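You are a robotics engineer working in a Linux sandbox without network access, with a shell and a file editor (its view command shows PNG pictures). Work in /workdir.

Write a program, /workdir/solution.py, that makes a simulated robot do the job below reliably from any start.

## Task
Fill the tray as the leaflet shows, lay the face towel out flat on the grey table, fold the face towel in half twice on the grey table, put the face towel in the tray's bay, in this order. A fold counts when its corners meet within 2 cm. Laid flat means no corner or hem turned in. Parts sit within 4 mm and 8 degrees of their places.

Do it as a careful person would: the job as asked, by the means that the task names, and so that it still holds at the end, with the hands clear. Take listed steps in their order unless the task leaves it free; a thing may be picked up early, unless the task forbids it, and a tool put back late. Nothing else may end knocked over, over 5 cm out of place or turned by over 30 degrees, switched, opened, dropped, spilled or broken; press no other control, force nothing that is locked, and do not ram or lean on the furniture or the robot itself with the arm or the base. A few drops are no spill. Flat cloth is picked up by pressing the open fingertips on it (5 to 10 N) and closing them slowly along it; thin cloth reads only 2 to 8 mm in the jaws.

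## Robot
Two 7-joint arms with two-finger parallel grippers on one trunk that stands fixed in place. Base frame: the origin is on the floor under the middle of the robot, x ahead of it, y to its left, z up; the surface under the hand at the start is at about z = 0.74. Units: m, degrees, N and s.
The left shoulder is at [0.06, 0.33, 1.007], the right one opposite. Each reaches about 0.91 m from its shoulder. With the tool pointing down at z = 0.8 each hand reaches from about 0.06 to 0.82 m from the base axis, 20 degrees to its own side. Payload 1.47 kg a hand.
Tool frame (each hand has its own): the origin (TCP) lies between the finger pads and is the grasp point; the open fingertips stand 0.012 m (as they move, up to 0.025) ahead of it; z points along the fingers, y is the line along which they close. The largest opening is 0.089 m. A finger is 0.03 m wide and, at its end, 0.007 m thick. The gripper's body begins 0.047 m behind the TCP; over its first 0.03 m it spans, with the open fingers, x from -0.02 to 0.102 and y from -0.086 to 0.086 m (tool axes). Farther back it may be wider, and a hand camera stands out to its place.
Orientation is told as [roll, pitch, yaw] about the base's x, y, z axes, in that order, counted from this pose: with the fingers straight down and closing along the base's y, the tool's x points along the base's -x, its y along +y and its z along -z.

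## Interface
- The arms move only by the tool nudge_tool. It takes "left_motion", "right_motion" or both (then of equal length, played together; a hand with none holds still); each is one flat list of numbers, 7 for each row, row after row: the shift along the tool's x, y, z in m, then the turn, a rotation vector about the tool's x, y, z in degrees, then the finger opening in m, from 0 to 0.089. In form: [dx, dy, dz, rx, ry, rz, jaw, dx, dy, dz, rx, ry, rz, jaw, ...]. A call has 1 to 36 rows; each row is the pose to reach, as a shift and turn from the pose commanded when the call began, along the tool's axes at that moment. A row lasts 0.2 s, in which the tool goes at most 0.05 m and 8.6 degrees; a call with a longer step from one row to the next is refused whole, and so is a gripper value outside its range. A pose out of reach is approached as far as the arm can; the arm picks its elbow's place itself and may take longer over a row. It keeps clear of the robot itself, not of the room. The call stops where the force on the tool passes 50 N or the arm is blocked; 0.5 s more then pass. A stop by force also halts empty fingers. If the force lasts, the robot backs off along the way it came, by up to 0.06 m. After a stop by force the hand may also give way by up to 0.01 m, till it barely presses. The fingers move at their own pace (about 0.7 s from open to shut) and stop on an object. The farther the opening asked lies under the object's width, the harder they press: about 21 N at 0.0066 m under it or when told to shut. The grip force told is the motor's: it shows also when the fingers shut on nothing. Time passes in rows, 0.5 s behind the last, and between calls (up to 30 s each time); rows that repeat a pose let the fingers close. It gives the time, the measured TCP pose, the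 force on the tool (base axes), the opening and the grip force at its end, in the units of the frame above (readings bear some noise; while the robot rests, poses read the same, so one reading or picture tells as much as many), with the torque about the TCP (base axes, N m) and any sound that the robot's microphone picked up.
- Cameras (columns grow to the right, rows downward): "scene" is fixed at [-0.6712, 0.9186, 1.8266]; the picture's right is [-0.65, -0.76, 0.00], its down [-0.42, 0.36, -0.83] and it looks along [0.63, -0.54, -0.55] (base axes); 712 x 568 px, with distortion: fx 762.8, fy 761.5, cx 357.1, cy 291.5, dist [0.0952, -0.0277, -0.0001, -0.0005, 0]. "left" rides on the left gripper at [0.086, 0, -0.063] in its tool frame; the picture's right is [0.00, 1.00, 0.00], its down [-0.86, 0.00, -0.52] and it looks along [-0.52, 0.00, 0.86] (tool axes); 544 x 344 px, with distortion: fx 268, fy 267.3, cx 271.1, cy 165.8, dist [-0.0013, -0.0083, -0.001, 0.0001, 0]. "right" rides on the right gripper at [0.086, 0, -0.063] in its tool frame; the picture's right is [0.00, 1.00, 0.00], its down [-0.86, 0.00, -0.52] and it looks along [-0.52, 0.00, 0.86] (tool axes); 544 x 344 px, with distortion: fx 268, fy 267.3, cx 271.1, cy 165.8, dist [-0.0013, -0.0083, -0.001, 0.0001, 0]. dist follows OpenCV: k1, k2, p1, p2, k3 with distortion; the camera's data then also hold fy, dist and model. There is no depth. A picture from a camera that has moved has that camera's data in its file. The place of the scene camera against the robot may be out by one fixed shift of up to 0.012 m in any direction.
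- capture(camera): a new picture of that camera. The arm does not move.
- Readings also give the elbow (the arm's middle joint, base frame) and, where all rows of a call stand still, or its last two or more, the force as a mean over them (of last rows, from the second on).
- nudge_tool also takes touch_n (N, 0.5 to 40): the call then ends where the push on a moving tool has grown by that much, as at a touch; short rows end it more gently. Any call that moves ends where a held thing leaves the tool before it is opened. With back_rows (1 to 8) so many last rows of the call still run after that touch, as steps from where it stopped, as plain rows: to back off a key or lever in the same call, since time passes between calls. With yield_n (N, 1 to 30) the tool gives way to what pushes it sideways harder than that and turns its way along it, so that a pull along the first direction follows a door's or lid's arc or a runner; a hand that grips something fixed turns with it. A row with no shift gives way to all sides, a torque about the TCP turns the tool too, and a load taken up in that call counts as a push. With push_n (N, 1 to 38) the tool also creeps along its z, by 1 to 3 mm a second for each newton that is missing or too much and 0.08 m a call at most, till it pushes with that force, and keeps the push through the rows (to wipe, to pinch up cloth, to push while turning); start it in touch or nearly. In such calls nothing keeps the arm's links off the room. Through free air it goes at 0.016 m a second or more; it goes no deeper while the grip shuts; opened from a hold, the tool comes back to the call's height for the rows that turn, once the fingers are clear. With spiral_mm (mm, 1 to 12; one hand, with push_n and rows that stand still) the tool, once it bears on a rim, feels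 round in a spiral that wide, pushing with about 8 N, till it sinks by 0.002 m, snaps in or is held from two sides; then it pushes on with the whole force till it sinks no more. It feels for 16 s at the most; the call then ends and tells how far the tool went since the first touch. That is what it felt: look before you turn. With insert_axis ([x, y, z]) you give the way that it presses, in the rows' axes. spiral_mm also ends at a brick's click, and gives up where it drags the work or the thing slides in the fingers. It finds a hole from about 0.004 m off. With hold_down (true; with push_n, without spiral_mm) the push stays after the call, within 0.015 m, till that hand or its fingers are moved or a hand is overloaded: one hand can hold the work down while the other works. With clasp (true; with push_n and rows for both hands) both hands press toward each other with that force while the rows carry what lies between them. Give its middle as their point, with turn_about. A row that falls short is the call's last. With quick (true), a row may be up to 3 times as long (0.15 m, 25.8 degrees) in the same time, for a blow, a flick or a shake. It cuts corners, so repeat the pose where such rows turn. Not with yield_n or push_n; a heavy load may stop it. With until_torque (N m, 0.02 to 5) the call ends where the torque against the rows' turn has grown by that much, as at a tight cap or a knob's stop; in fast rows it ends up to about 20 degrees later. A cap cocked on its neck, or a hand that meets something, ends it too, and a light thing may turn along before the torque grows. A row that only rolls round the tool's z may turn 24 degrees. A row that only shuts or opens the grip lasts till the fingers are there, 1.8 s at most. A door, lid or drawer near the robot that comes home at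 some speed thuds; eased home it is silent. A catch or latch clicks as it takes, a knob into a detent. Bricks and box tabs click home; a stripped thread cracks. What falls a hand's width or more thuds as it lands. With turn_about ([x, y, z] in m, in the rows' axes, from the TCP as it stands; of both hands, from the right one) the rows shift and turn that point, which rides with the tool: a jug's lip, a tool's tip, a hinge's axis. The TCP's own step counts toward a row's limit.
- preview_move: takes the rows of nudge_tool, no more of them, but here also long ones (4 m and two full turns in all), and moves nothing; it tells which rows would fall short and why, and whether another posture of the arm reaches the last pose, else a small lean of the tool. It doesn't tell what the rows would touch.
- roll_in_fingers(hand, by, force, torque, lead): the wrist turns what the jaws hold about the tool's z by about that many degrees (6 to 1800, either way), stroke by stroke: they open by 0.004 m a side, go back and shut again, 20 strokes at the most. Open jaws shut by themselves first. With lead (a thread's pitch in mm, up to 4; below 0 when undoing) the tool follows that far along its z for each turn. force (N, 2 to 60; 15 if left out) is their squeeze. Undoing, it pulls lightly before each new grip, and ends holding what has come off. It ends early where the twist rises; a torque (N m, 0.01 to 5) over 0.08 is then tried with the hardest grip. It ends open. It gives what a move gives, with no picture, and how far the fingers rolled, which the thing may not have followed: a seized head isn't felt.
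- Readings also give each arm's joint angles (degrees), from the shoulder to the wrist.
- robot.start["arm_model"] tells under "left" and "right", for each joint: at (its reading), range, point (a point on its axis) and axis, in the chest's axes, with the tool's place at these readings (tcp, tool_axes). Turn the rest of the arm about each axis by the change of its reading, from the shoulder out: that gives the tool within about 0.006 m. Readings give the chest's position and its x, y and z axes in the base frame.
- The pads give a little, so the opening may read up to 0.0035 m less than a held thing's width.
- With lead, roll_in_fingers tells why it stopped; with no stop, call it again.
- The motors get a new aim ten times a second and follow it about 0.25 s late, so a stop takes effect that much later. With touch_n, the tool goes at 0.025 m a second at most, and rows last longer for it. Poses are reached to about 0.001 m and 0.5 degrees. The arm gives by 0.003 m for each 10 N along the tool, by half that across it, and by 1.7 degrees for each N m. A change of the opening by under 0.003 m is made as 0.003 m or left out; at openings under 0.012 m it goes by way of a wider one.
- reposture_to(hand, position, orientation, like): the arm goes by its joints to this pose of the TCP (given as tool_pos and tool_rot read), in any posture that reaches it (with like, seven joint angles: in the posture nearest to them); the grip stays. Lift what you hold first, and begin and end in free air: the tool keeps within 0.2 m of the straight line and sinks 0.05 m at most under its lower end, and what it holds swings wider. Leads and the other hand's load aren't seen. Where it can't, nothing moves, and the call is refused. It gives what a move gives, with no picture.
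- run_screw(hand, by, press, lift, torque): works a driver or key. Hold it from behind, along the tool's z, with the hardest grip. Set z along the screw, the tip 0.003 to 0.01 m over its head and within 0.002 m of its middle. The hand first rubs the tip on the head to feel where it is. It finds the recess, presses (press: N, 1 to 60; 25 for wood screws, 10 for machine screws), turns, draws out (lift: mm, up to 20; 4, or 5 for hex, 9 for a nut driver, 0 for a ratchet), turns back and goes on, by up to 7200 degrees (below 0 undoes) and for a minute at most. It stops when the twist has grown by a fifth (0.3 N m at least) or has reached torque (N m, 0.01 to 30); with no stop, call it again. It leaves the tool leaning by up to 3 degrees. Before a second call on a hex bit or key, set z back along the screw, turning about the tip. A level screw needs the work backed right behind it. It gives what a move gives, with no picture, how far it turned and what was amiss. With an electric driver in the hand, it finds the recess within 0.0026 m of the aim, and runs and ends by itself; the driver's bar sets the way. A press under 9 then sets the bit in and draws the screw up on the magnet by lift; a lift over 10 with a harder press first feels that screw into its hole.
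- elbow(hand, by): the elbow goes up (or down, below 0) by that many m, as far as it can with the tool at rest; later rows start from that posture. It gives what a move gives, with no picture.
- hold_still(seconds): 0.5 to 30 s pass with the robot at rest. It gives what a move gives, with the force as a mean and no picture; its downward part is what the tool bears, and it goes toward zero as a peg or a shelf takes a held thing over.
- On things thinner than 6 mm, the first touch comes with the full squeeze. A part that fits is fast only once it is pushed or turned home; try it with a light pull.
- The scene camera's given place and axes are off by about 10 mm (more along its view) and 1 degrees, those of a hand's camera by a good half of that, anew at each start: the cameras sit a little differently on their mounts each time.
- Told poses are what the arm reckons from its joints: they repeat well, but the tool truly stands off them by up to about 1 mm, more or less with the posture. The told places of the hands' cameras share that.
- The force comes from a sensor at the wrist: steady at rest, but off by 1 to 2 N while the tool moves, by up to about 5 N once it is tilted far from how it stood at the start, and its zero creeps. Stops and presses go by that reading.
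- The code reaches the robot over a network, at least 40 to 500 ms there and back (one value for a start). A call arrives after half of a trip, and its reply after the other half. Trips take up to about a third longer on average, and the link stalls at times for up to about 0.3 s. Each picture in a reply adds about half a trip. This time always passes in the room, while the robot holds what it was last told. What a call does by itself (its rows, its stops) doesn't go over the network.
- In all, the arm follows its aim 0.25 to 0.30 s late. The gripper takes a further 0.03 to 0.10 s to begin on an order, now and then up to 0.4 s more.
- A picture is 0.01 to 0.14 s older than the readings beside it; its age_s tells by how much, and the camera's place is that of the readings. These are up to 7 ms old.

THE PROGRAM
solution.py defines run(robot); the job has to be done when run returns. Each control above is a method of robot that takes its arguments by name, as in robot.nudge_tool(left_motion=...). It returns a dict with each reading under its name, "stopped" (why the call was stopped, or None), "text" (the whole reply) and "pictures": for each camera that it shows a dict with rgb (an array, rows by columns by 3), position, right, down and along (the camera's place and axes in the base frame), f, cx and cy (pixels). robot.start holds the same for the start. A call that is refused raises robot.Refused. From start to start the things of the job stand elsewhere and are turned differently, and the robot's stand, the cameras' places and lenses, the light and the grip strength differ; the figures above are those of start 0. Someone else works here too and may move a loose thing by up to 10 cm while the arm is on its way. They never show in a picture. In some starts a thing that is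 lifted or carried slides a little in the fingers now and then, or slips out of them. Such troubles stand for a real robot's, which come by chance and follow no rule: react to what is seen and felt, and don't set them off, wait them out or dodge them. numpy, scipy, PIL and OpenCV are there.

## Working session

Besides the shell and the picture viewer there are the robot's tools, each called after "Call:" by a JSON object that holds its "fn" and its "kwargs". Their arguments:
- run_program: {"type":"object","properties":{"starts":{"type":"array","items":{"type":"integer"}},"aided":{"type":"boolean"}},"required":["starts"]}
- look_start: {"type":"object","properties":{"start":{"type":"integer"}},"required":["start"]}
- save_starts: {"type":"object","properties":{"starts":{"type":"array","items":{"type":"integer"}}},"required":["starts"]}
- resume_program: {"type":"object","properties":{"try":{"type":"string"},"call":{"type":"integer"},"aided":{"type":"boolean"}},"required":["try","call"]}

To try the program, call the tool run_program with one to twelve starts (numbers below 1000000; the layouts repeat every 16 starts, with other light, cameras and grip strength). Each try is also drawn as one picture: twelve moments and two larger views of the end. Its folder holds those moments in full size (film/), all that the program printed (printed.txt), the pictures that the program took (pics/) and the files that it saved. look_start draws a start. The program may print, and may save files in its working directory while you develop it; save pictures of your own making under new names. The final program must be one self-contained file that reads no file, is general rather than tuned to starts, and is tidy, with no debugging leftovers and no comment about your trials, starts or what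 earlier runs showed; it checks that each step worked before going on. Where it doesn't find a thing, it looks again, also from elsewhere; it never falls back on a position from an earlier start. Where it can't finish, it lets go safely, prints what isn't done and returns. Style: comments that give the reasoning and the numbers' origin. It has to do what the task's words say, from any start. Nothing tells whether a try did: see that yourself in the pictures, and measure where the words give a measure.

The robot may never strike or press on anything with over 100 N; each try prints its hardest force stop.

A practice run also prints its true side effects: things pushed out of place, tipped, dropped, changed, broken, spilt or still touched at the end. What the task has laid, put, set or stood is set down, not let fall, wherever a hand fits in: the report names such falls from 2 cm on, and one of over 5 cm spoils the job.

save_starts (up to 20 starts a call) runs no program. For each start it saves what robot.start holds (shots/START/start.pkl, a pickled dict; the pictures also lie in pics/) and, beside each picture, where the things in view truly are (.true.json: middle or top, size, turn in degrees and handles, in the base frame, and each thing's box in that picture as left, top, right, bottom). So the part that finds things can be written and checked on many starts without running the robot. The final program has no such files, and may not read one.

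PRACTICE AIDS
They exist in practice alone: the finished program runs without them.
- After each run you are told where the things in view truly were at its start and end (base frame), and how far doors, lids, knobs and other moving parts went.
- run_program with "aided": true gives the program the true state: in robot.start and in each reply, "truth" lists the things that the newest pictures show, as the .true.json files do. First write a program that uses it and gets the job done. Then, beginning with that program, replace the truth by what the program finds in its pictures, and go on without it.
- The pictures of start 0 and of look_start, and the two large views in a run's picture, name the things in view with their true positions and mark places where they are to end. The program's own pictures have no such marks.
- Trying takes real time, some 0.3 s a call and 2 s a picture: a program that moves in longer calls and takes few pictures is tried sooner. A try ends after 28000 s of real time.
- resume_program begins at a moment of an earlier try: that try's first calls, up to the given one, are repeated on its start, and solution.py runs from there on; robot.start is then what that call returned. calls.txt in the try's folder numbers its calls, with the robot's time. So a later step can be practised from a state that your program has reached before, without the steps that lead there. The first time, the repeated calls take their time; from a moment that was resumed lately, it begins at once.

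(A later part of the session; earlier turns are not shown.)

View /workdir/tmp/m.png

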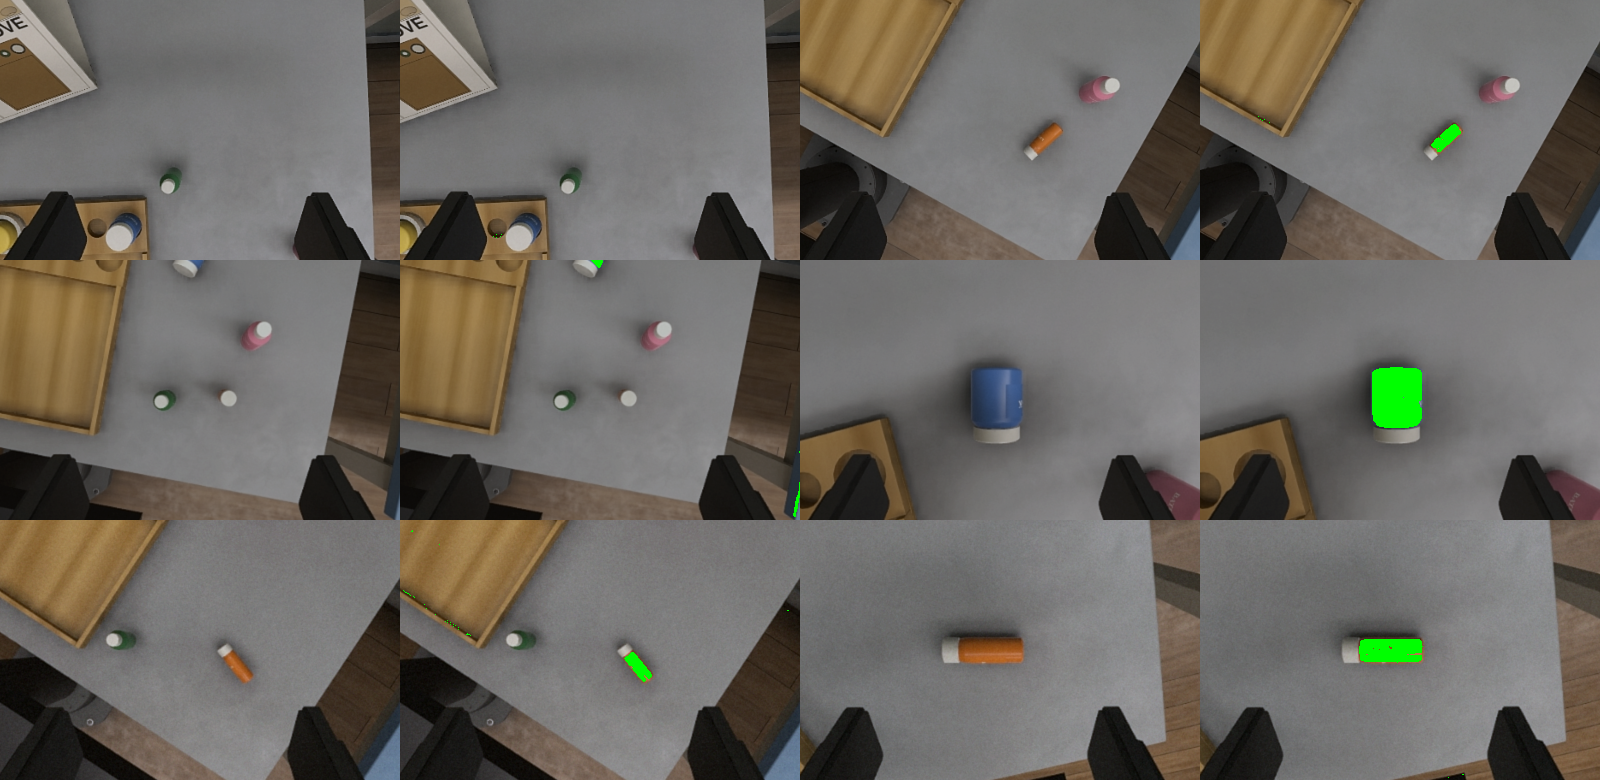

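```bash
cd /workdir; wc -l src/*.py dev/*.py; cat src/10_geometry.py src/20_view.py
```

```text
  164 src/10_geometry.py
  121 src/20_view.py
  125 src/30_robot.py
  214 src/40_things.py
  214 src/50_room.py
  205 src/60_fill.py
  158 dev/base.py
   25 dev/col.py
   23 dev/crop.py
   28 dev/e1.py
   24 dev/e10.py
    5 dev/e11.py
   26 dev/e12.py
   27 dev/e2.py
   32 dev/e3.py
   29 dev/e4.py
   29 dev/e5.py
   12 dev/e6.py
   30 dev/e7.py
   26 dev/e8.py
   17 dev/e9.py
   54 dev/fit_dims.py
   35 dev/hooks.py
   25 dev/layouts.py
    9 dev/lib.py
   15 dev/mont.py
   23 dev/ov.py
   29 dev/st1.py
    8 dev/t.py
   16 dev/view.py
 1748 total
from collections import namedtuple

import cv2
import numpy as np
from scipy import ndimage
from scipy.optimize import least_squares
from scipy.spatial.transform import Rotation

# ---------------------------------------------------------------------------------------
# Geometry. Metres and degrees in the robot's base frame unless said otherwise.
# ---------------------------------------------------------------------------------------

TABLE = 0.74                                  # height of the table top, from the job's data
UP = np.array([0.0, 0.0, 1.0])
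HANDS = ("left", "right")
OTHER = {"left": "right", "right": "left"}
SHOULDER = {"left": np.array([0.06, 0.33, 1.007]), "right": np.array([0.06, -0.33, 1.007])}
FINGERS_DOWN = np.diag([-1.0, 1.0, -1.0])     # the tool's axes at roll = pitch = yaw = 0
OPEN = 0.089
CAMERA_AT = np.array([0.086, 0.0, -0.063])    # a hand's camera in its tool frame
CAMERA_PITCH = 31.3                           # its view against the fingers: asin(0.52)

# A hand's pose, told by the point midway between the fingertips: they touch things first.
Pose = namedtuple("Pose", "tip axes jaw")


class Unfinished(Exception):
    """A step cannot be done; the text says why."""


def unit(v):
    return np.asarray(v, float) / max(np.linalg.norm(v), 1e-12)


def level(v):
    """The horizontal part of a vector."""
    return np.array([v[0], v[1], 0.0])


def at_height(p, z):
    return np.array([p[0], p[1], z])


def span(v):
    """Horizontal length."""
    return float(np.hypot(v[0], v[1]))


def heading(degrees):
    return np.array([np.cos(np.radians(degrees)), np.sin(np.radians(degrees)), 0.0])


def bearing(v):
    return float(np.degrees(np.arctan2(v[1], v[0])))


def wrap(degrees):
    return (degrees + 180.0) % 360.0 - 180.0


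def turn(vector):
    """Rotation matrix of a rotation vector in degrees."""
    return Rotation.from_rotvec(vector, degrees=True).as_matrix()


def leaned(axes, by, toward):
    """The same tool axes with the fingers swung from straight down toward a bearing."""
    return turn(np.cross(heading(toward), UP) * by) @ axes


def facing(yaw, lean=0.0, toward=0.0):
    """Tool axes with the camera looking along the bearing yaw and the jaws closing across it."""
    return leaned(turn(UP * yaw) @ FINGERS_DOWN, lean, toward)


def yaw_and_swing(axes):
    """Splits tool axes into a yaw about the vertical and the swing (rotation vector) after it."""
    pivot = np.cross(-UP, axes[:, 2])
    swing = unit(pivot) * np.degrees(np.arctan2(np.linalg.norm(pivot), -axes[2, 2]))
    return bearing(turn(-swing) @ -axes[:, 0]), swing


def tip_lead(jaw):
    """How far the fingertips stand ahead of the TCP. They swing on 55 mm links, which gives
    the stated 12 mm when open and 25 mm at most."""
    return np.sqrt(0.055 ** 2 - (jaw / 2 - 0.0086) ** 2) - 0.030


def tcp_of(pose):
    return pose.tip - pose.axes[:, 2] * tip_lead(pose.jaw)


def opened(pose, jaw):
    """The pose after the jaws alone have moved: the TCP stays, the fingertips swing."""
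    return Pose(tcp_of(pose) + pose.axes[:, 2] * tip_lead(jaw), pose.axes, jaw)


def raised(pose, by):
    return pose._replace(tip=pose.tip + UP * by)


def at_least(pose, z):
    return raised(pose, max(0.0, z - pose.tip[2]))


def stretch_of(hand, pose):
    """From the shoulder to the wrist joint, which by the arm model lies 0.247 behind the TCP
    and 0.076 off the tool's axis."""
    along = pose.axes[:, 2]
    v = tcp_of(pose) - 0.247 * along - SHOULDER[hand]
    axial = v @ along
    return np.hypot(axial, np.linalg.norm(v - axial * along) - 0.076)


def in_reach(hand, pose):
    """The elbow allows a stretch of 0.12 to 0.649; near both ends the arm moves badly."""
    return 0.17 < stretch_of(hand, pose) < 0.632


def wrist_twist(hand, pose):
    """The yaw against the arm's own bearing, 0 to 360: the last joint ends near 0 and 360."""
    return (yaw_and_swing(pose.axes)[0] - bearing(pose.tip - SHOULDER[hand])) % 360.0


def twist_ok(hand, pose, margin=25.0):
    return margin < wrist_twist(hand, pose) < 360.0 - margin


def reaching(hand, tip, axes, jaw):
    """The pose asked for, leaned away from the shoulder just as far as the reach needs."""
    tip = np.asarray(tip, float)
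    for lean in range(0, 66):
        pose = Pose(tip, leaned(axes, lean, bearing(tip - SHOULDER[hand])), jaw)
        if in_reach(hand, pose):
            break
    return pose


def looking(hand, target, distance, yaw):
    """The pose that shows a target to a hand's camera from straight above, or else swung round
    the target toward or away from the shoulder as far as an easy reach needs."""
    target = np.asarray(target, float)
    axes = facing(yaw, CAMERA_PITCH, yaw + 180.0)
    offset = UP * distance + axes @ (UP * tip_lead(OPEN) - CAMERA_AT)
    for by in sorted(range(-40, 61, 2), key=abs):
        swing = leaned(np.eye(3), by, bearing(target - SHOULDER[hand]))
        pose = Pose(target + swing @ offset, swing @ axes, OPEN)
        if 0.27 < stretch_of(hand, pose) < 0.62:
            break
    return pose


def hand_balls(pose):
    """Centres and radii of balls that cover a gripper, as the other hand's camera shows it:
    x, y in the tool's axes, distance behind the fingertips, radius."""
    pad, link = pose.jaw / 2 + 0.006, 0.05 + 0.3 * pose.jaw
    paired = [(x, pad, back, 0.007) for x in (-0.008, 0.008) for back in (0.007, 0.02, 0.033)]
    paired += [(0, pad + 0.002, 0.047, 0.013), (0, (pad + link) / 2, 0.062, 0.011),
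               (0, link, 0.078, 0.011), (0, 0.028, 0.089, 0.028), (0, 0.02, 0.13, 0.036)]
    single = [(0, 0, 0.089, 0.028), (0, 0, 0.18, 0.046), (0, 0, 0.24, 0.06),     # palm, wrist
              (-0.04, 0, 0.12, 0.025), (0.06, 0, 0.125, 0.012), (0.095, 0, 0.097, 0.023)]
    balls = np.vstack([paired, np.array(paired) * [1, -1, 1, 1], single])
    return pose.tip + (balls[:, :3] * [1, 1, -1]) @ pose.axes.T, balls[:, 3]


# ---------------------------------------------------------------------------------------
# Pictures
# ---------------------------------------------------------------------------------------

# A tint is (ln red/green, ln blue/green) against the grey of the table, which takes out both
# shade and the camera's colour cast. Each stuff has a range of hues (the tint's angle, in
# degrees) and of strengths (its length), set round the tint that it shows in the pictures.
STUFF = {
    "wood": ((-74, -54), (0.25, 0.85)),       # (0.22, -0.45)
    "towel": ((42, 85), (0.17, 0.80)),        # (0.18, 0.35)
    "yellow": ((-92, -75), (0.50, 2.00)),     # (0.13, -0.76)
    "pink": ((-12, 28), (0.30, 1.20)),        # (0.52, 0.08)
    "orange": ((-64, -30), (0.72, 2.50)),     # (0.61, -0.77)
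    "green": ((-160, -110), (0.35, 1.50)),    # (-0.48, -0.53)
    "blue": ((110, 150), (0.28, 1.20)),       # (-0.30, 0.35)
    "grey": ((-180, 180), (0.00, 0.13)),
}


def sample(image, pixels):
    """The image between its pixels; NaN outside it."""
    flat = np.asarray(pixels, np.float32).reshape(-1, 2)
    values = ndimage.map_coordinates(image, flat.T[::-1], np.float32, order=1, cval=np.nan)
    return values.reshape(np.shape(pixels)[:-1])


class View:
    """One picture of a hand's camera. mount is that camera's error on its mount (a shift and
    a rotation vector in its own axes); it is shared, so older views gain from a calibration."""

    def __init__(self, picture, mount, pose):
        self.mount, self.pose = mount, pose
        self.told_place = np.asarray(picture["position"], float)
        told = np.column_stack([picture[k] for k in ("right", "down", "along")])
        self.told_axes = Rotation.from_matrix(told).as_matrix()
        self.focal = np.array([picture["f"], picture.get("fy", picture["f"])])
        self.centre = np.array([picture["cx"], picture["cy"]])
        self.dist = np.asarray(picture.get("dist", np.zeros(5)), float)

        # Exposure and cast change with each picture. The table is the commonest near-grey
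        # in it; no cast is stronger than 0.16, and the 2 levels added calm the darkest pixels.
        rgb = np.asarray(picture["rgb"], np.float32) + 2.0
        few = rgb[::4, ::4].reshape(-1, 3)
        cast = np.log(few[:, ::2] / few[:, 1:2]) - [0.02, -0.06]
        greys = few[(np.abs(cast).max(1) < 0.16) & (few[:, 1] > 50)]
        self.rgb = rgb / (np.median(greys, 0) if len(greys) > 200 else np.float32(120.0))
        smooth = cv2.GaussianBlur(self.rgb, (0, 0), 0.8)
        self.light, self.white = smooth.mean(2), smooth.min(2)
        self.warmth = smooth[..., 0] - smooth[..., 2]
        red, blue = (np.log(smooth[..., k] / smooth[..., 1]) for k in (0, 2))
        self.hue, self.strength = np.degrees(np.arctan2(blue, red)), np.hypot(red, blue)

        # The hand's own fingers: black, and reaching in from the picture's lower edge.
        dark = (self.light < 0.42) & (self.strength < 0.22)
        dark[:len(dark) // 2] = False
        parts = ndimage.label(ndimage.binary_opening(dark, iterations=2))[0]
        fingers = np.isin(parts, parts[-3]) & (parts > 0)
        self.hidden = ndimage.binary_dilation(ndimage.binary_fill_holes(fingers), iterations=4)

    def masked(self, image):
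        return np.where(self.hidden, np.float32(np.nan), image.astype(np.float32))

    def shows(self, stuff):
        """1 where the picture has that stuff's colour, 0 where not, NaN behind the fingers."""
        (low, high), (weak, strong) = STUFF[stuff]
        return self.masked((self.hue >= low) & (self.hue <= high) & (self.light > 0.12)
                           & (self.strength >= weak) & (self.strength <= strong))

    def frame(self, mount=None):
        mount = self.mount if mount is None else mount
        return self.told_place + self.told_axes @ mount[:3], self.told_axes @ turn(mount[3:])

    @property
    def place(self):
        return self.frame()[0]

    def project(self, points, mount=None):
        """Pixels of points (any shape, last axis xyz)."""
        place, axes = self.frame(mount)
        local = (np.asarray(points) - place) @ axes
        depth = np.maximum(local[..., 2], 1e-3)
        x, y = local[..., 0] / depth, local[..., 1] / depth
        k1, k2, p1, p2, k3 = self.dist
        r2 = np.minimum(x * x + y * y, 2.0)   # the lens model only holds inside the picture
        radial = 1 + r2 * (k1 + r2 * (k2 + r2 * k3))
        bent = [x * radial + 2 * p1 * x * y + p2 * (r2 + 2 * x * x),
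                y * radial + 2 * p2 * x * y + p1 * (r2 + 2 * y * y)]
        return np.stack(bent, -1) * self.focal + self.centre

    def on_plane(self, pixels, z):
        """Where the rays of pixels meet the level plane at height z."""
        pixels = np.asarray(pixels, float)
        ideal = cv2.undistortPoints(((pixels - self.centre) / self.focal).reshape(-1, 1, 2),
                                    np.eye(3), self.dist).reshape(-1, 2)
        place, axes = self.frame()
        rays = np.column_stack([ideal, np.ones(len(ideal))]) @ axes.T
        reach = (z - place[2]) / np.minimum(rays[:, 2], -1e-3)
        return (place + rays * reach[:, None]).reshape(pixels.shape[:-1] + (3,))

    def at(self, image, points):
        """The image's values where points appear in it."""
        return sample(image, self.project(points))

    def edges(self, image, points, outward, reach, least):
        """Looks up to reach pixels to both sides of a model's level edge for the steepest
        outward fall of the image, if it is at least that much a pixel. Gives which points
        have one, its pixel, and the edge's normal in the picture."""
        here = self.project(points)
        along = self.project(points + 1e-4 * np.cross(UP, outward)) - here
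        normal = along[:, ::-1] * [1, -1] / np.linalg.norm(along, axis=1, keepdims=True)
        normal *= np.sign(np.sum(normal * (self.project(points + 1e-4 * outward) - here), 1))[:, None]
        offsets = np.arange(-reach - 1, reach + 1.1, 0.5)
        profile = sample(self.masked(image), here[:, None] + normal[:, None] * offsets[:, None])
        fall = np.nan_to_num(profile[:, :-2] - profile[:, 2:])
        best = 1 + np.argmax(fall[:, 1:-1] * np.exp(-(offsets[2:-2] / reach) ** 2), 1)
        before, peak, after = (fall[np.arange(len(best)), best + k] for k in (-1, 0, 1))
        nudge = np.clip((after - before) / np.maximum(4 * peak - 2 * before - 2 * after, 1e-6), -1, 1)
        found = (peak > least) & np.isfinite(profile[:, np.abs(offsets) <= 4]).all(1)
        return found, here + normal * (offsets[best + 1] + 0.5 * nudge)[:, None], normal
```

```bash
cd /workdir; cat src/30_robot.py src/50_room.py
```

```text
# ---------------------------------------------------------------------------------------
# Moving
# ---------------------------------------------------------------------------------------

class Arms:
    """Moves the hands through absolute poses and keeps the newest readings."""

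    def __init__(self, robot):
        self.robot = robot
        self.now = robot.start
        self.jaw = {hand: min(OPEN, self.now[hand + "_width"]) for hand in HANDS}
        self.shut = {hand: False for hand in HANDS}   # squeezing, whatever the poses' jaw says
        self.mount = {hand: np.zeros(6) for hand in HANDS}

    def call(self, control, **arguments):
        reply = getattr(self.robot, control)(**arguments)
        if "left_tool_pos" in reply:
            self.now = reply
        return reply

    def width(self, hand):
        return self.now[hand + "_width"]

    def force(self, hand):
        return np.array(self.now.get(hand + "_mean force", self.now[hand + "_ft_force"]))

    def pose(self, hand):
        """The measured pose, with the opening last asked for."""
        turned = Rotation.from_euler("xyz", self.now[hand + "_tool_rot"], degrees=True)
        axes = turned.as_matrix() @ FINGERS_DOWN
        tip = self.now[hand + "_tool_pos"] + axes[:, 2] * tip_lead(self.jaw[hand])
        return Pose(tip, axes, self.jaw[hand])

    def look(self, hand):
        picture = self.call("capture", camera=hand)["pictures"][hand]
        return View(picture, self.mount[hand], self.pose(hand))

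    def play(self, rows, **options):
        """Sends rows (hand: poses) as they are, as shifts and turns from the present pose."""
        for hand, poses in rows.items():
            here = self.pose(hand)
            flat = []
            for pose in poses:
                flat += list(here.axes.T @ (tcp_of(pose) - tcp_of(here)))
                flat += list(Rotation.from_matrix(here.axes.T @ pose.axes).as_rotvec(degrees=True))
                flat.append(0.0 if self.shut[hand] else min(max(pose.jaw, 0.0), OPEN))
            options[hand + "_motion"] = [float(v) for v in flat]
        reply = self.call("nudge_tool", **options)
        for hand, poses in rows.items():
            self.jaw[hand] = poses[-1].jaw
        return reply

    def legs(self, hand, ways):
        """Each leg to the ways as (start, end, start yaw, end yaw). The yaws are counted on,
        so that the hand turns the way round that its last joint allows."""
        start = self.pose(hand)
        joint = self.now[hand + "_joint angles"][6] * (1 if hand == "left" else -1)
        rough = bearing(start.tip - SHOULDER[hand]) + 180.0 + joint
        yaw = rough + wrap(yaw_and_swing(start.axes)[0] - rough)
        for end in ways:
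            goal = bearing(end.tip - SHOULDER[hand]) + wrist_twist(hand, end)
            if abs(wrap(goal - yaw)) < 20.0:
                goal = yaw + wrap(goal - yaw)
            yield start, end, yaw, goal
            start, yaw = end, goal

    def rows(self, ways, step=0.04, twist=8.0):
        """Rows that take the hands together through their ways (hand: pose or list of poses)
        by at most step metres and twist degrees each."""
        ways = {hand: [w] if isinstance(w, Pose) else w for hand, w in ways.items()}
        rows = {hand: [] for hand in ways}
        for together in zip(*[self.legs(hand, w) for hand, w in ways.items()]):
            count = 1
            for start, end, yaw, goal in together:
                swing = np.linalg.norm(yaw_and_swing(end.axes)[1] - yaw_and_swing(start.axes)[1])
                angle = np.hypot(goal - yaw, swing)
                length = np.linalg.norm(end.tip - start.tip)
                count = max(count, int(np.ceil(max(length / step, angle / twist) - 1e-6)))
            for hand, (start, end, yaw, goal) in zip(ways, together):
                first, last = yaw_and_swing(start.axes)[1], yaw_and_swing(end.axes)[1]
                for f in np.arange(1, count + 1) / count:
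                    axes = turn(first + f * (last - first)) @ facing(yaw + f * (goal - yaw))
                    rows[hand].append(Pose(start.tip + f * (end.tip - start.tip), axes,
                                           start.jaw + f * (end.jaw - start.jaw)))
        return rows

    def go(self, ways, step=0.04, twist=8.0, **options):
        """Moves the hands through their ways. Tells whether they got there unstopped."""
        rows = self.rows(ways, step, twist)
        total = len(next(iter(rows.values())))
        for part in np.array_split(np.arange(total), -(-total // 36)):   # 36 rows fit a call
            reply = self.play({hand: [r[i] for i in part] for hand, r in rows.items()}, **options)
            if reply["stopped"] or not all(self.near(h, r[part[-1]]) for h, r in rows.items()):
                return False
        return True

    def grip(self, hand, width):
        """Shuts the jaws on something about that wide. Tells whether they hold it."""
        self.shut[hand] = True
        self.play({hand: [opened(self.pose(hand), width)]})
        return self.holds(hand, width)

    def holds(self, hand, width):
        return -0.005 < self.width(hand) - width < 0.003   # the pads give by up to 3.5 mm

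    def release(self, hand, jaw):
        self.shut[hand] = False
        self.play({hand: [opened(self.pose(hand), jaw)]})

    def unwind(self, hand, pose):
        """Goes to a pose by the joints, into the posture nearest to the one of the start."""
        angles = Rotation.from_matrix(pose.axes @ FINGERS_DOWN).as_euler("xyz", degrees=True)
        try:
            self.call("reposture_to", hand=hand, position=[float(v) for v in tcp_of(pose)],
                      orientation=[float(v) for v in angles],
                      like=list(self.robot.start[hand + "_joint angles"][:6]) + [0.0])
        except self.robot.Refused:
            pass

    def near(self, hand, pose, within=0.012, degrees=3.0):
        here = self.pose(hand)
        angle = np.degrees(Rotation.from_matrix(here.axes.T @ pose.axes).magnitude())
        return np.linalg.norm(here.tip - pose.tip) < within and angle < degrees



# ---------------------------------------------------------------------------------------
# What stands where, and moving among it
# ---------------------------------------------------------------------------------------

OVER_ALL = TABLE + 0.115                      # 24 mm over the tallest part in its pocket


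class Room:
    """Keeps the places of the things on the table up to date and the hands clear of them."""

    def __init__(self, arms):
        self.arms = arms
        self.tray = self.leaflet = None
        self.feet = {}                        # standing part: the middle of its underside
        self.seated = set()                   # parts that are in their places

    def surface(self, point):
        """The point under this one at which a part would come to rest."""
        u, v, _ = self.tray.local(point)
        if abs(u) > TRAY_HALF[0] or abs(v) > TRAY_HALF[1]:
            return at_height(point, TABLE)
        sunk = u < BLOCK_U or any(np.hypot(u - POCKET_U, v - p.pocket) < p.radius / 2 for p in PARTS)
        return at_height(point, TABLE + (TRAY_FLOOR if sunk else BLOCK_TOP))

    def gap(self, centres, radii, but=()):
        """The least distance of balls from the things on the table, but for those named."""
        gaps = [np.full(len(radii), 1.0)]
        if self.tray and self.tray not in but:
            local = self.tray.local(centres)
            out = np.c_[np.abs(local[:, :2]) - TRAY_HALF, local[:, 2] - WALL_TOP]
            hollow = (np.abs(local[:, :2] - [BAY_U, 0.0]) - BAY_HALF).max(1)
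            gaps.append(np.hypot(np.linalg.norm(np.maximum(out, 0), axis=1), np.minimum(hollow, 0)))
        if self.leaflet:                      # taken as a solid wedge on its 0.193 deep base
            local = self.leaflet.local(centres)
            face = local @ unit([-LEAFLET[2], 0.0, LEAFLET[1]])
            out = np.c_[np.maximum(face, local[:, 0] - 0.193), np.abs(local[:, 1]) - LEAFLET[0],
                        local[:, 2] - LEAFLET[2]]
            gaps.append(np.linalg.norm(np.maximum(out, 0), axis=1) + np.minimum(out.max(1), 0))
        for part, foot in self.feet.items():
            if part not in but:
                off = centres - foot
                for radius, height in ((part.radius, part.body), (part.top, part.height)):
                    out = np.c_[np.hypot(off[:, 0], off[:, 1]) - radius, off[:, 2] - height]
                    gaps.append(np.linalg.norm(np.maximum(out, 0), axis=1))
        return float((np.min(gaps, 0) - radii).min())

    def route(self, hand, goal, height=OVER_ALL):
        """Up, across and down to a goal; round the leaflet on the robot's side if need be."""
        up, over = (at_least(p, height) for p in (self.arms.pose(hand), goal))
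        across = self.arms.rows({hand: [up, over]})[hand]
        halfway = min(across, key=lambda p: np.linalg.norm(2 * p.tip - up.tip - over.tip))
        routes = []
        for back in (0.0, 0.05, 0.1, 0.15, 0.2):
            way = [up, halfway._replace(tip=halfway.tip - [back, 0, 0]), over]
            gap = min(self.gap(*hand_balls(p)) for p in self.arms.rows({hand: way})[hand])
            routes.append((min(gap, 0.02) - back / 100, way + [goal]))
            if gap >= 0.02:
                break
        return max(routes, key=lambda r: r[0])[1]

    def travel(self, goals):
        """Takes empty hands to poses. An arm that has wound itself up goes there by its joints."""
        if self.arms.go({hand: self.route(hand, goal) for hand, goal in goals.items()}, 0.045):
            return
        for hand, goal in goals.items():
            if not self.arms.near(hand, goal) and not self.arms.go({hand: self.route(hand, goal)}):
                self.arms.unwind(hand, at_least(goal, OVER_ALL + 0.06))
                if not self.arms.go({hand: goal}):
                    raise Unfinished(f"the {hand} arm cannot get to {np.round(goal.tip, 2)}")

    def carry(self, hand, goal, load, radius):
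        """Carries a part to above a goal, no higher than 22 mm over what lies on the way, so
        that it does not fall far if it slips. load: points of its axis, in the tool's axes."""
        def clear(pose):
            centres, radii = hand_balls(pose)
            centres = np.vstack([centres, pose.tip + load @ pose.axes.T])
            radii = np.r_[radii, np.full(len(load), radius)]
            return min(self.gap(centres, radii), np.min(centres[:, 2] - radii) - TABLE) > 0.022

        start = self.arms.pose(hand)
        halfway = self.route(hand, goal)[1]
        halfway = halfway._replace(tip=at_height(halfway.tip, goal.tip[2]))
        low = [start] + self.arms.rows({hand: [halfway, goal]}, 0.025)[hand]
        lifts = [next((h for h in np.arange(0.01, 0.125, 0.01) if clear(raised(p, h))), 0.12) for p in low]
        return self.arms.go({hand: [raised(p, h) for p, h in
                                    zip(low, ndimage.maximum_filter1d(lifts, 3))]}, 0.03)

    def vantage(self, hand, target, distance, twist=0.0):
        """A looking pose, with the wrist turned by twist from the middle of its range."""
        target = at_height(target, TABLE)
        return looking(hand, target, distance, bearing(target - SHOULDER[hand]) + 180.0 + twist)

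    def view(self, hand, target, distance, twist=0.0):
        self.travel({hand: self.vantage(hand, target, distance, twist)})
        return self.arms.look(hand)

    def park(self, hand):
        """Out at its own side, high over the table."""
        self.travel({hand: self.vantage(hand, [0.42, SHOULDER[hand][1] * 1.7], 0.40)})

    def survey(self):
        """Finds the tray, calibrates both cameras on it, then finds the leaflet and the parts."""
        views = {hand: [] for hand in HANDS}
        # From 0.45 up, a picture covers 0.55 of the table's depth and 0.9 of its width.
        for x, y in ((0.68, 0.27), (0.44, 0.30), (0.55, 0.18), (0.55, 0.48)):
            self.travel({h: self.vantage(h, [x, y * np.sign(SHOULDER[h][1])], 0.45) for h in HANDS})
            for hand in HANDS:
                views[hand].append(self.arms.look(hand))
            self.tray = spot_tray(views["left"] + views["right"])
            if self.tray and len(views["left"]) > 1:
                break
        if self.tray is None:
            raise Unfinished("the tray was not found")
        wide = views["left"] + views["right"]
        for hand, rounds in (("left", ((0.30, -60), (0.28, 60), (0.22, 0))),
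                             ("right", ((0.28, 75), (0.28, -75), (0.19, 0)))):
            self.park(OTHER[hand])
            views[hand] += self.calibrate(hand, views[hand], rounds)
        self.leaflet = spot_leaflet(wide, self.tray)
        self.spot_parts(views["right"])
        log('tray', rnd(self.tray), 'leaflet', self.leaflet and rnd(self.leaflet), {p.name: rnd(f) for p, f in self.feet.items()})  #DEV

    def calibrate(self, hand, earlier, rounds):
        """Turning the camera parts its sideways error from the tray's place, and changing its
        height parts its tilt from its shift. If the fit is poor, the tray was moved meanwhile."""
        for _ in range(3):
            views = [self.view(hand, self.tray.world([0.05, 0, 0]), distance, twist)
                     for distance, twist in rounds]
            self.arms.mount[hand][:] = 0.0
            self.tray = spot_tray(views[-2:]) or self.tray
            self.tray = fit_tray(self.tray, earlier + views, (25, 10, 6, 3, 3), True)[0]
            counts = [fit_tray(self.tray, [view], (3,))[1] for view in views]
            log('calibrated', hand, rnd(self.arms.mount[hand] * [1e3, 1e3, 1e3, 1, 1, 1], 1), rnd(self.tray, 4), counts)  #DEV
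            if min(counts) > 90:              # of 280 edge points, a picture shows about 200
                return views
            earlier = []
        raise Unfinished(f"the {hand} camera could not be calibrated on the tray")

    def on_leaflet(self, view, point):
        if self.leaflet is None:
            return False
        corners = self.leaflet.world(leaflet_face(np.array([-1, 1, 1, -1]), np.array([0, 0, 1, 1])))
        rim = np.vstack([np.linspace(corners[k - 1], corners[k], 8) for k in range(4)])
        return cv2.pointPolygonTest(np.float32(view.project(rim)),
                                    tuple(np.float32(view.project(point))), False) > 0

    def spot_parts(self, views, bases=(TABLE,)):
        """Brings the places of the loose standing parts up to date. A top counts where the
        part was before, or where some view shows the part's colour under it."""
        for part in [p for p in PARTS if p not in self.seated]:
            known, found = self.feet.get(part), []
            for view in views:
                middle = view.on_plane(view.centre, TABLE)[:2]
                wide = 1.1 * (view.place[2] - TABLE)
                for base in bases:
                    for foot in spot_tops(view, part, middle - wide, middle + wide, base):
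                        foot, share = fit_top(view, part, self.surface(foot))
                        colour = max(body_colour(other, part, foot) for other in views)
                        same = known is not None and span(foot - known) < 0.004
                        if share > 0.7 and (same or colour > 0.25) and self.may_lie(view, foot):
                            found.append((same + colour - np.linalg.norm(view.place - foot), foot))
            if found:
                self.feet[part] = max(found, key=lambda f: f[0])[1]

    def may_lie(self, view, point):
        """Whether a part seen there is real: not print on the leaflet, not on another table."""
        return (np.all(point[:2] > WORK_AREA[0]) and np.all(point[:2] < WORK_AREA[1])
                and not self.on_leaflet(view, point))

    def search(self, part, last=None):
        """Looks for a part round a place, then over all the table on the tray's side. A
        standing part is noted; of a fallen bottle, the middle and the cap's bearing are given."""
        last = self.feet.pop(part, last)
        places = [] if last is None else [(last, 0.3, 0), (last + [0.08, -0.05, 0], 0.33, 50)]
        places += [(self.tray.world([u, v, 0]), 0.4, twist) for u, v, twist in (
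            (0.25, -0.2, 0), (-0.05, -0.25, 40), (0.1, -0.38, -40), (0.3, -0.05, 0), (0.0, 0.15, 0))]
        views = []
        for place, distance, twist in places:
            views = views[-2:] + [self.view("right", place, distance, twist)]
            self.spot_parts(views, (TABLE, TABLE + BLOCK_TOP))
            if part in self.feet:
                return None
            lying = part in BOTTLES and spot_lying(views[-1], part, TABLE)
            if lying and self.may_lie(views[-1], lying[0]):
                lying = spot_lying(self.view("right", lying[0], 0.22), part, self.surface(lying[0])[2])
                if lying:                     # seen from straight above too
                    return lying
        raise Unfinished(f"the {part.name} was not found")

    def track_tray(self, view):
        """Refits the tray in a close view. Tells whether it still stands about where it did."""
        tray, count = fit_tray(self.tray, [view], (6, 3))
        log('track', count, rnd((np.array(tray) - self.tray) * [1e3, 1e3, 1], 2))  #DEV
        if count < 60:                        # less than two pockets' worth of edge points
            return False
        self.move_tray(tray)
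        return True

    def refind_tray(self, hand):
        for distance, twist in ((0.38, 0), (0.42, 50), (0.42, -50)):
            view = self.view(hand, self.tray.world([0.03, 0, 0]), distance, twist)
            rough = spot_tray([view])
            if rough:
                tray, count = fit_tray(rough, [view], (15, 6, 3))
                if count > 60:
                    return self.move_tray(tray)
        raise Unfinished("the tray was lost from sight")

    def move_tray(self, tray):
        for part in self.seated:
            self.feet[part] = tray.world(self.tray.local(self.feet[part]))
        self.tray = tray
```

```bash
cd /workdir; cat src/40_things.py
```

```text
# ---------------------------------------------------------------------------------------
# The tray, its parts and the leaflet. Their sizes are measured in calibrated pictures.
# ---------------------------------------------------------------------------------------

# The tray's own axes: u from its middle toward the row of pockets, v to the left of that.
TRAY_HALF = (0.145, 0.118)
WALL_TOP, BLOCK_TOP, TRAY_FLOOR, DISH_FLOOR = 0.022, 0.018, 0.006, 0.0135
BLOCK_U, POCKET_U, BAY_U = 0.071, 0.1083, -0.034
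BAY_HALF = (0.103, 0.110)

# body: height of the coloured part; top: radius of the flat top; pocket: its v in the tray;
# grip: height of the fingertips on the part, such that they stay over the 12 mm deep pocket.
# The order is the leaflet's. It also brings each bottle in between lower neighbours.
Part = namedtuple("Part", "name stuff radius height body top pocket grip")
DISH, SOAP, *BOTTLES = PARTS = (
    Part("soap dish", "grey", 0.028, 0.0225, 0.0225, 0.028, 0.083, 0.0135),
    Part("soap", "yellow", 0.0205, 0.0215, 0.0215, 0.0203, 0.083, 0.011),
    Part("foot soak jar", "blue", 0.019, 0.052, 0.040, 0.0168, -0.092, 0.022),
    Part("lip balm", "orange", 0.010, 0.0623, 0.049, 0.0098, -0.010, 0.034),
    Part("body oil", "green", 0.013, 0.0723, 0.056, 0.0078, -0.047, 0.036),
    Part("bath foam", "pink", 0.015, 0.085, 0.066, 0.0088, 0.029, 0.045))
PLAY = 0.001                                  # a pocket's radius over its part's

# The leaflet's face, from the middle of its lower edge: half its width, its lean, its height.
LEAFLET = (0.21, 0.134, 0.265)
RING = np.array([heading(a) for a in np.arange(32) * 11.25])


class Spot(namedtuple("Spot", "x y yaw")):
    """Where a thing stands on the table; turns its own coordinates into the base's and back."""

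    def world(self, local):
        return np.asarray(local) @ turn(UP * self.yaw).T + [self.x, self.y, TABLE]

    def local(self, points):
        return (np.asarray(points) - [self.x, self.y, TABLE]) @ turn(UP * self.yaw)


def plan_grid(low, high, pitch, z):
    """Points of a level rectangle; the first index runs along x, the second along y."""
    x, y = np.meshgrid(*[np.arange(low[k], high[k], pitch) for k in (0, 1)], indexing="ij")
    return np.stack([x, y, np.full_like(x, z)], -1)


WORK_AREA = (np.array([0.15, -0.75]), np.array([1.05, 0.85]))   # what the hands can get at


def spot_tray(views):
    """The tray's rough place: the best fit of a wooden rectangle with grey round it."""
    pitch, best = 0.005, (0.0, None)
    grid = plan_grid(*WORK_AREA, pitch, TABLE + BLOCK_TOP)
    wood = sum(np.nan_to_num(2 * v.at(v.shows("wood"), grid) - 1) for v in views).clip(-1, 1)
    grey = sum(np.nan_to_num(v.at(v.shows("grey"), grid)) for v in views).clip(0, 1)
    patch = plan_grid((-0.22, -0.22), (0.221, 0.221), pitch, 0.0)
    for yaw in range(-40, 41, 4):             # the pockets face away from the robot
        out = (np.abs(patch @ turn(UP * yaw))[..., :2] - TRAY_HALF).max(-1)
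        inside, around = out < 0, (out > 0) & (out < 0.025)
        score = sum(cv2.filter2D(image, -1, (part / part.sum()).astype(np.float32),
                                 borderType=cv2.BORDER_CONSTANT)
                    for image, part in ((wood, inside), (grey / 2, around)))
        at = np.unravel_index(np.argmax(score), score.shape)
        best = max(best, (score[at], Spot(*grid[at][:2], yaw)), key=lambda b: b[0])
    return best[1] if best[0] > 0.8 else None   # a whole tray scores 1.5


def tray_edges(tray, view, reach):
    """Points of the tray (its own axes) with the pixel and normal of their edge in a view."""
    (long, wide), eye = TRAY_HALF, tray.local(view.place)
    corners = np.array([[long, -wide, 0], [long, wide, 0], [-long, wide, 0], [-long, -wide, 0]])
    outline, outward = [], []
    for k, normal in enumerate(RING[::8]):
        side = np.linspace(corners[k], corners[(k + 1) % 4], 32)[1:-1]
        if (eye - corners[k]) @ normal < 0:   # seen from outside, a wall ends at the table
            side[:, 2] = np.where(side[:, 0] > BLOCK_U, BLOCK_TOP, WALL_TOP)
        outline.append(side)
        outward.append(np.tile(normal, (len(side), 1)))
    kinds = [(view.warmth, np.vstack(outline), np.vstack(outward), "grey")]
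    if reach <= 6:                            # farther off, one pocket is taken for another
        pockets = [p for p in PARTS if p is not SOAP]
        rims = [[POCKET_U, p.pocket, BLOCK_TOP] + RING * (p.radius + PLAY) for p in pockets]
        kinds.append((view.light, np.vstack(rims), np.tile(-RING, (len(pockets), 1)), "wood"))
    found = []
    for image, points, normals, beyond in kinds:
        ok, pixels, across = view.edges(image, tray.world(points),
                                        normals @ turn(UP * tray.yaw).T, reach, 0.03)
        # The colours to both sides tell the tray's edges from those of things before it.
        ok &= sample(view.shows("wood"), pixels - 3 * across) > 0.5
        ok &= sample(view.shows(beyond), pixels + 4 * across) > 0.5
        found.append((points[ok], pixels[ok], across[ok]))
    return [np.vstack(column) for column in zip(*found)]


def fit_tray(tray, views, reaches, calibrate=False):
    """Fits the tray to its edges in views of one camera, and with calibrate that camera's
    mount too. Gives the tray and how many edge points lie within a pixel of it."""
    mount = views[0].mount
    for reach in reaches:
        edges = [tray_edges(tray, view, reach) for view in views]

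        def misses(x):
            spot, error = Spot(*x[:3]), x[3:] if calibrate else mount
            off = [np.sum((view.project(spot.world(points), error) - pixels) * across, 1)
                   for view, (points, pixels, across) in zip(views, edges)]
            # What the edges leave open stays near: the mounts err by some 8 mm and 0.6 degrees.
            return np.concatenate(off + [(x - np.r_[tray, np.zeros(6)][:len(x)]) / scale])

        scale = np.array([0.02, 0.02, 3.0] + [0.008] * 3 + [0.6] * 3)[:9 if calibrate else 3]
        fit = least_squares(misses, np.r_[tray, mount][:len(scale)], loss="cauchy",
                            f_scale=max(0.5, reach / 5), x_scale=scale)
        tray = Spot(*fit.x[:3])
        if calibrate:
            mount[:] = fit.x[3:]
    return tray, int(np.sum(np.abs(fit.fun[:-len(scale)]) < 1.0))


def leaflet_face(across, up):
    """Points of the leaflet's face (its own axes); across runs -1 to 1, up 0 to 1."""
    across, up = np.broadcast_arrays(across, up)
    return np.stack([up * LEAFLET[1], across * LEAFLET[0], up * LEAFLET[2]], -1)


def spot_leaflet(views, tray):
    """The leaflet stands beyond the tray: an outline with print inside and bare table outside."""
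    along, up = np.linspace(-1, 1, 15), np.linspace(0.03, 0.4, 6)

    def outline(by):
        return np.vstack([leaflet_face(along, -by), leaflet_face(-1 - by, up), leaflet_face(1 + by, up)])

    points = np.vstack([outline(0.0), outline(0.07), outline(-0.25)])
    weights = np.repeat([1.0, -1.2, 0.5], len(points) // 3)
    lines = []
    for view in views:
        # Print and edges are sharp, shadows are soft.
        plain = np.abs(view.light - cv2.GaussianBlur(view.light, (0, 0), 1.5)) < 0.025
        lines.append(view.masked(np.exp(-(ndimage.distance_transform_edt(plain) / 2.5) ** 2)))
    spot = Spot(tray.x + 0.3, tray.y + 0.25, 0.0)
    for wide, pitch, turned, step in (((0.18, 0.3), 0.01, 30, 3.0), ((0.015, 0.02), 0.003, 3, 1.0)):
        grid = plan_grid(spot[:2] - np.array(wide), spot[:2] + np.array(wide), pitch, TABLE)
        grid, tries = grid.reshape(-1, 1, 3), []
        for yaw in spot.yaw + np.arange(-turned, turned + 0.1, step):
            placed = grid + points @ turn(UP * yaw).T
            score = sum(np.nan_to_num(v.at(image, placed)) for v, image in zip(views, lines)) @ weights
            tries.append((score.max(), Spot(*grid[np.argmax(score), 0, :2], yaw)))
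        score, spot = max(tries)
    return spot if score > 12 else None       # as if 12 outline points met a line


def top_image(view, part):
    """An image in which a part's top stands out: tops are white, but for the soap's."""
    return view.warmth if part is SOAP else view.white


def fit_top(view, part, foot, reach=4):
    """Fits a standing part's foot to the round edge of its top. Gives the foot and the share
    of the edge that lies within a pixel."""
    rim = RING * part.top + UP * part.height
    for reach in (reach, 2):
        ok, pixels, across = view.edges(top_image(view, part), foot + rim, RING, reach, 0.04)
        if ok.sum() < 8:
            return foot, 0.0
        fit = least_squares(lambda xy: np.sum((view.project(at_height(xy, foot[2]) + rim[ok])
                                               - pixels[ok]) * across[ok], 1),
                            foot[:2], loss="cauchy", f_scale=0.5, x_scale=0.001)
        foot = at_height(fit.x, foot[2])
    return foot, np.sum(np.abs(fit.fun) < 1.3) / len(RING)


def body_colour(view, part, foot):
    """How much of the side that a standing part turns to the camera has the part's colour."""
    toward = bearing(view.place - foot)
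    points = [foot + heading(toward + a) * part.radius * 0.7 + UP * part.body * f
              for a in (-50, 0, 50) for f in (0.3, 0.55, 0.8)]
    return float(np.mean(np.nan_to_num(view.at(view.shows(part.stuff), np.array(points)))))


def spot_tops(view, part, low, high, base=TABLE):
    """Feet of the places in a rectangle where a view has a top of the part's size and height."""
    pitch = 0.002
    grid = plan_grid(low, high, pitch, base + part.height)
    plan = np.nan_to_num(view.at(view.masked(top_image(view, part)), grid), nan=0.0)
    steps = [[np.roll(plan, np.round(-ray[:2] * r / pitch).astype(int), (0, 1))
              for r in (part.top - 0.003, part.top + 0.003)] for ray in RING[::2]]
    # Brighter inside than outside nearly all round: 13 of 16 rays.
    contrast = np.partition([inner - outer for inner, outer in steps], 3, axis=0)[3]
    peaks = (contrast > 0.08) & (contrast == ndimage.maximum_filter(contrast, 9))
    order = np.argsort(-contrast[peaks])[:8]
    fits = [fit_top(view, part, at_height(point, base)) for point in grid[peaks][order]]
    return [foot for foot, share in fits if share > 0.7]


def spot_lying(view, part, base):
    """A bottle on its side: the middle of its body and the bearing of its cap, or None."""
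    blobs, count = ndimage.label(ndimage.binary_opening(view.shows(part.stuff) > 0, iterations=2))
    pitch, best = 0.0015, (1.0, None)         # a perfect match scores 1.5
    patch = plan_grid((-0.0675, -0.0675), (0.068, 0.068), pitch, 0.0)
    for label in 1 + np.argsort(-np.bincount(blobs.ravel(), minlength=count + 1)[1:])[:3]:
        rough = view.on_plane(np.argwhere(blobs == label).mean(0)[::-1], base + part.radius)
        colour = np.nan_to_num(view.at(view.shows(part.stuff), rough + patch))
        white = np.nan_to_num(view.at(view.shows("grey") * view.white, rough + patch))
        white = np.clip(2.5 * (white - np.median(white)), 0, 1)
        for cap in range(0, 360, 3):
            along, across = np.moveaxis(patch @ turn(UP * cap), -1, 0)[:2]
            out = np.maximum(np.abs(along) - part.body / 2, np.abs(across) - part.radius)
            lid = ((along > part.body / 2) & (along < part.height - part.body / 2)
                   & (np.abs(across) < part.top))
            score = sum(weight * cv2.filter2D(image, -1, np.float32(area / area.sum()))
                        for weight, image, area in ((1.0, colour, out < 0), (0.5, white, lid),
                                                    (-1.0, colour, (out > 0) & (out < 0.006))))
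            at = np.unravel_index(np.argmax(score), score.shape)
            best = max(best, (score[at], (rough + patch[at], cap)), key=lambda b: b[0])
    log('lying', part.name, rnd(best[0], 2), best[1] and (rnd(best[1][0]), best[1][1]))  #DEV
    return best[1]
```

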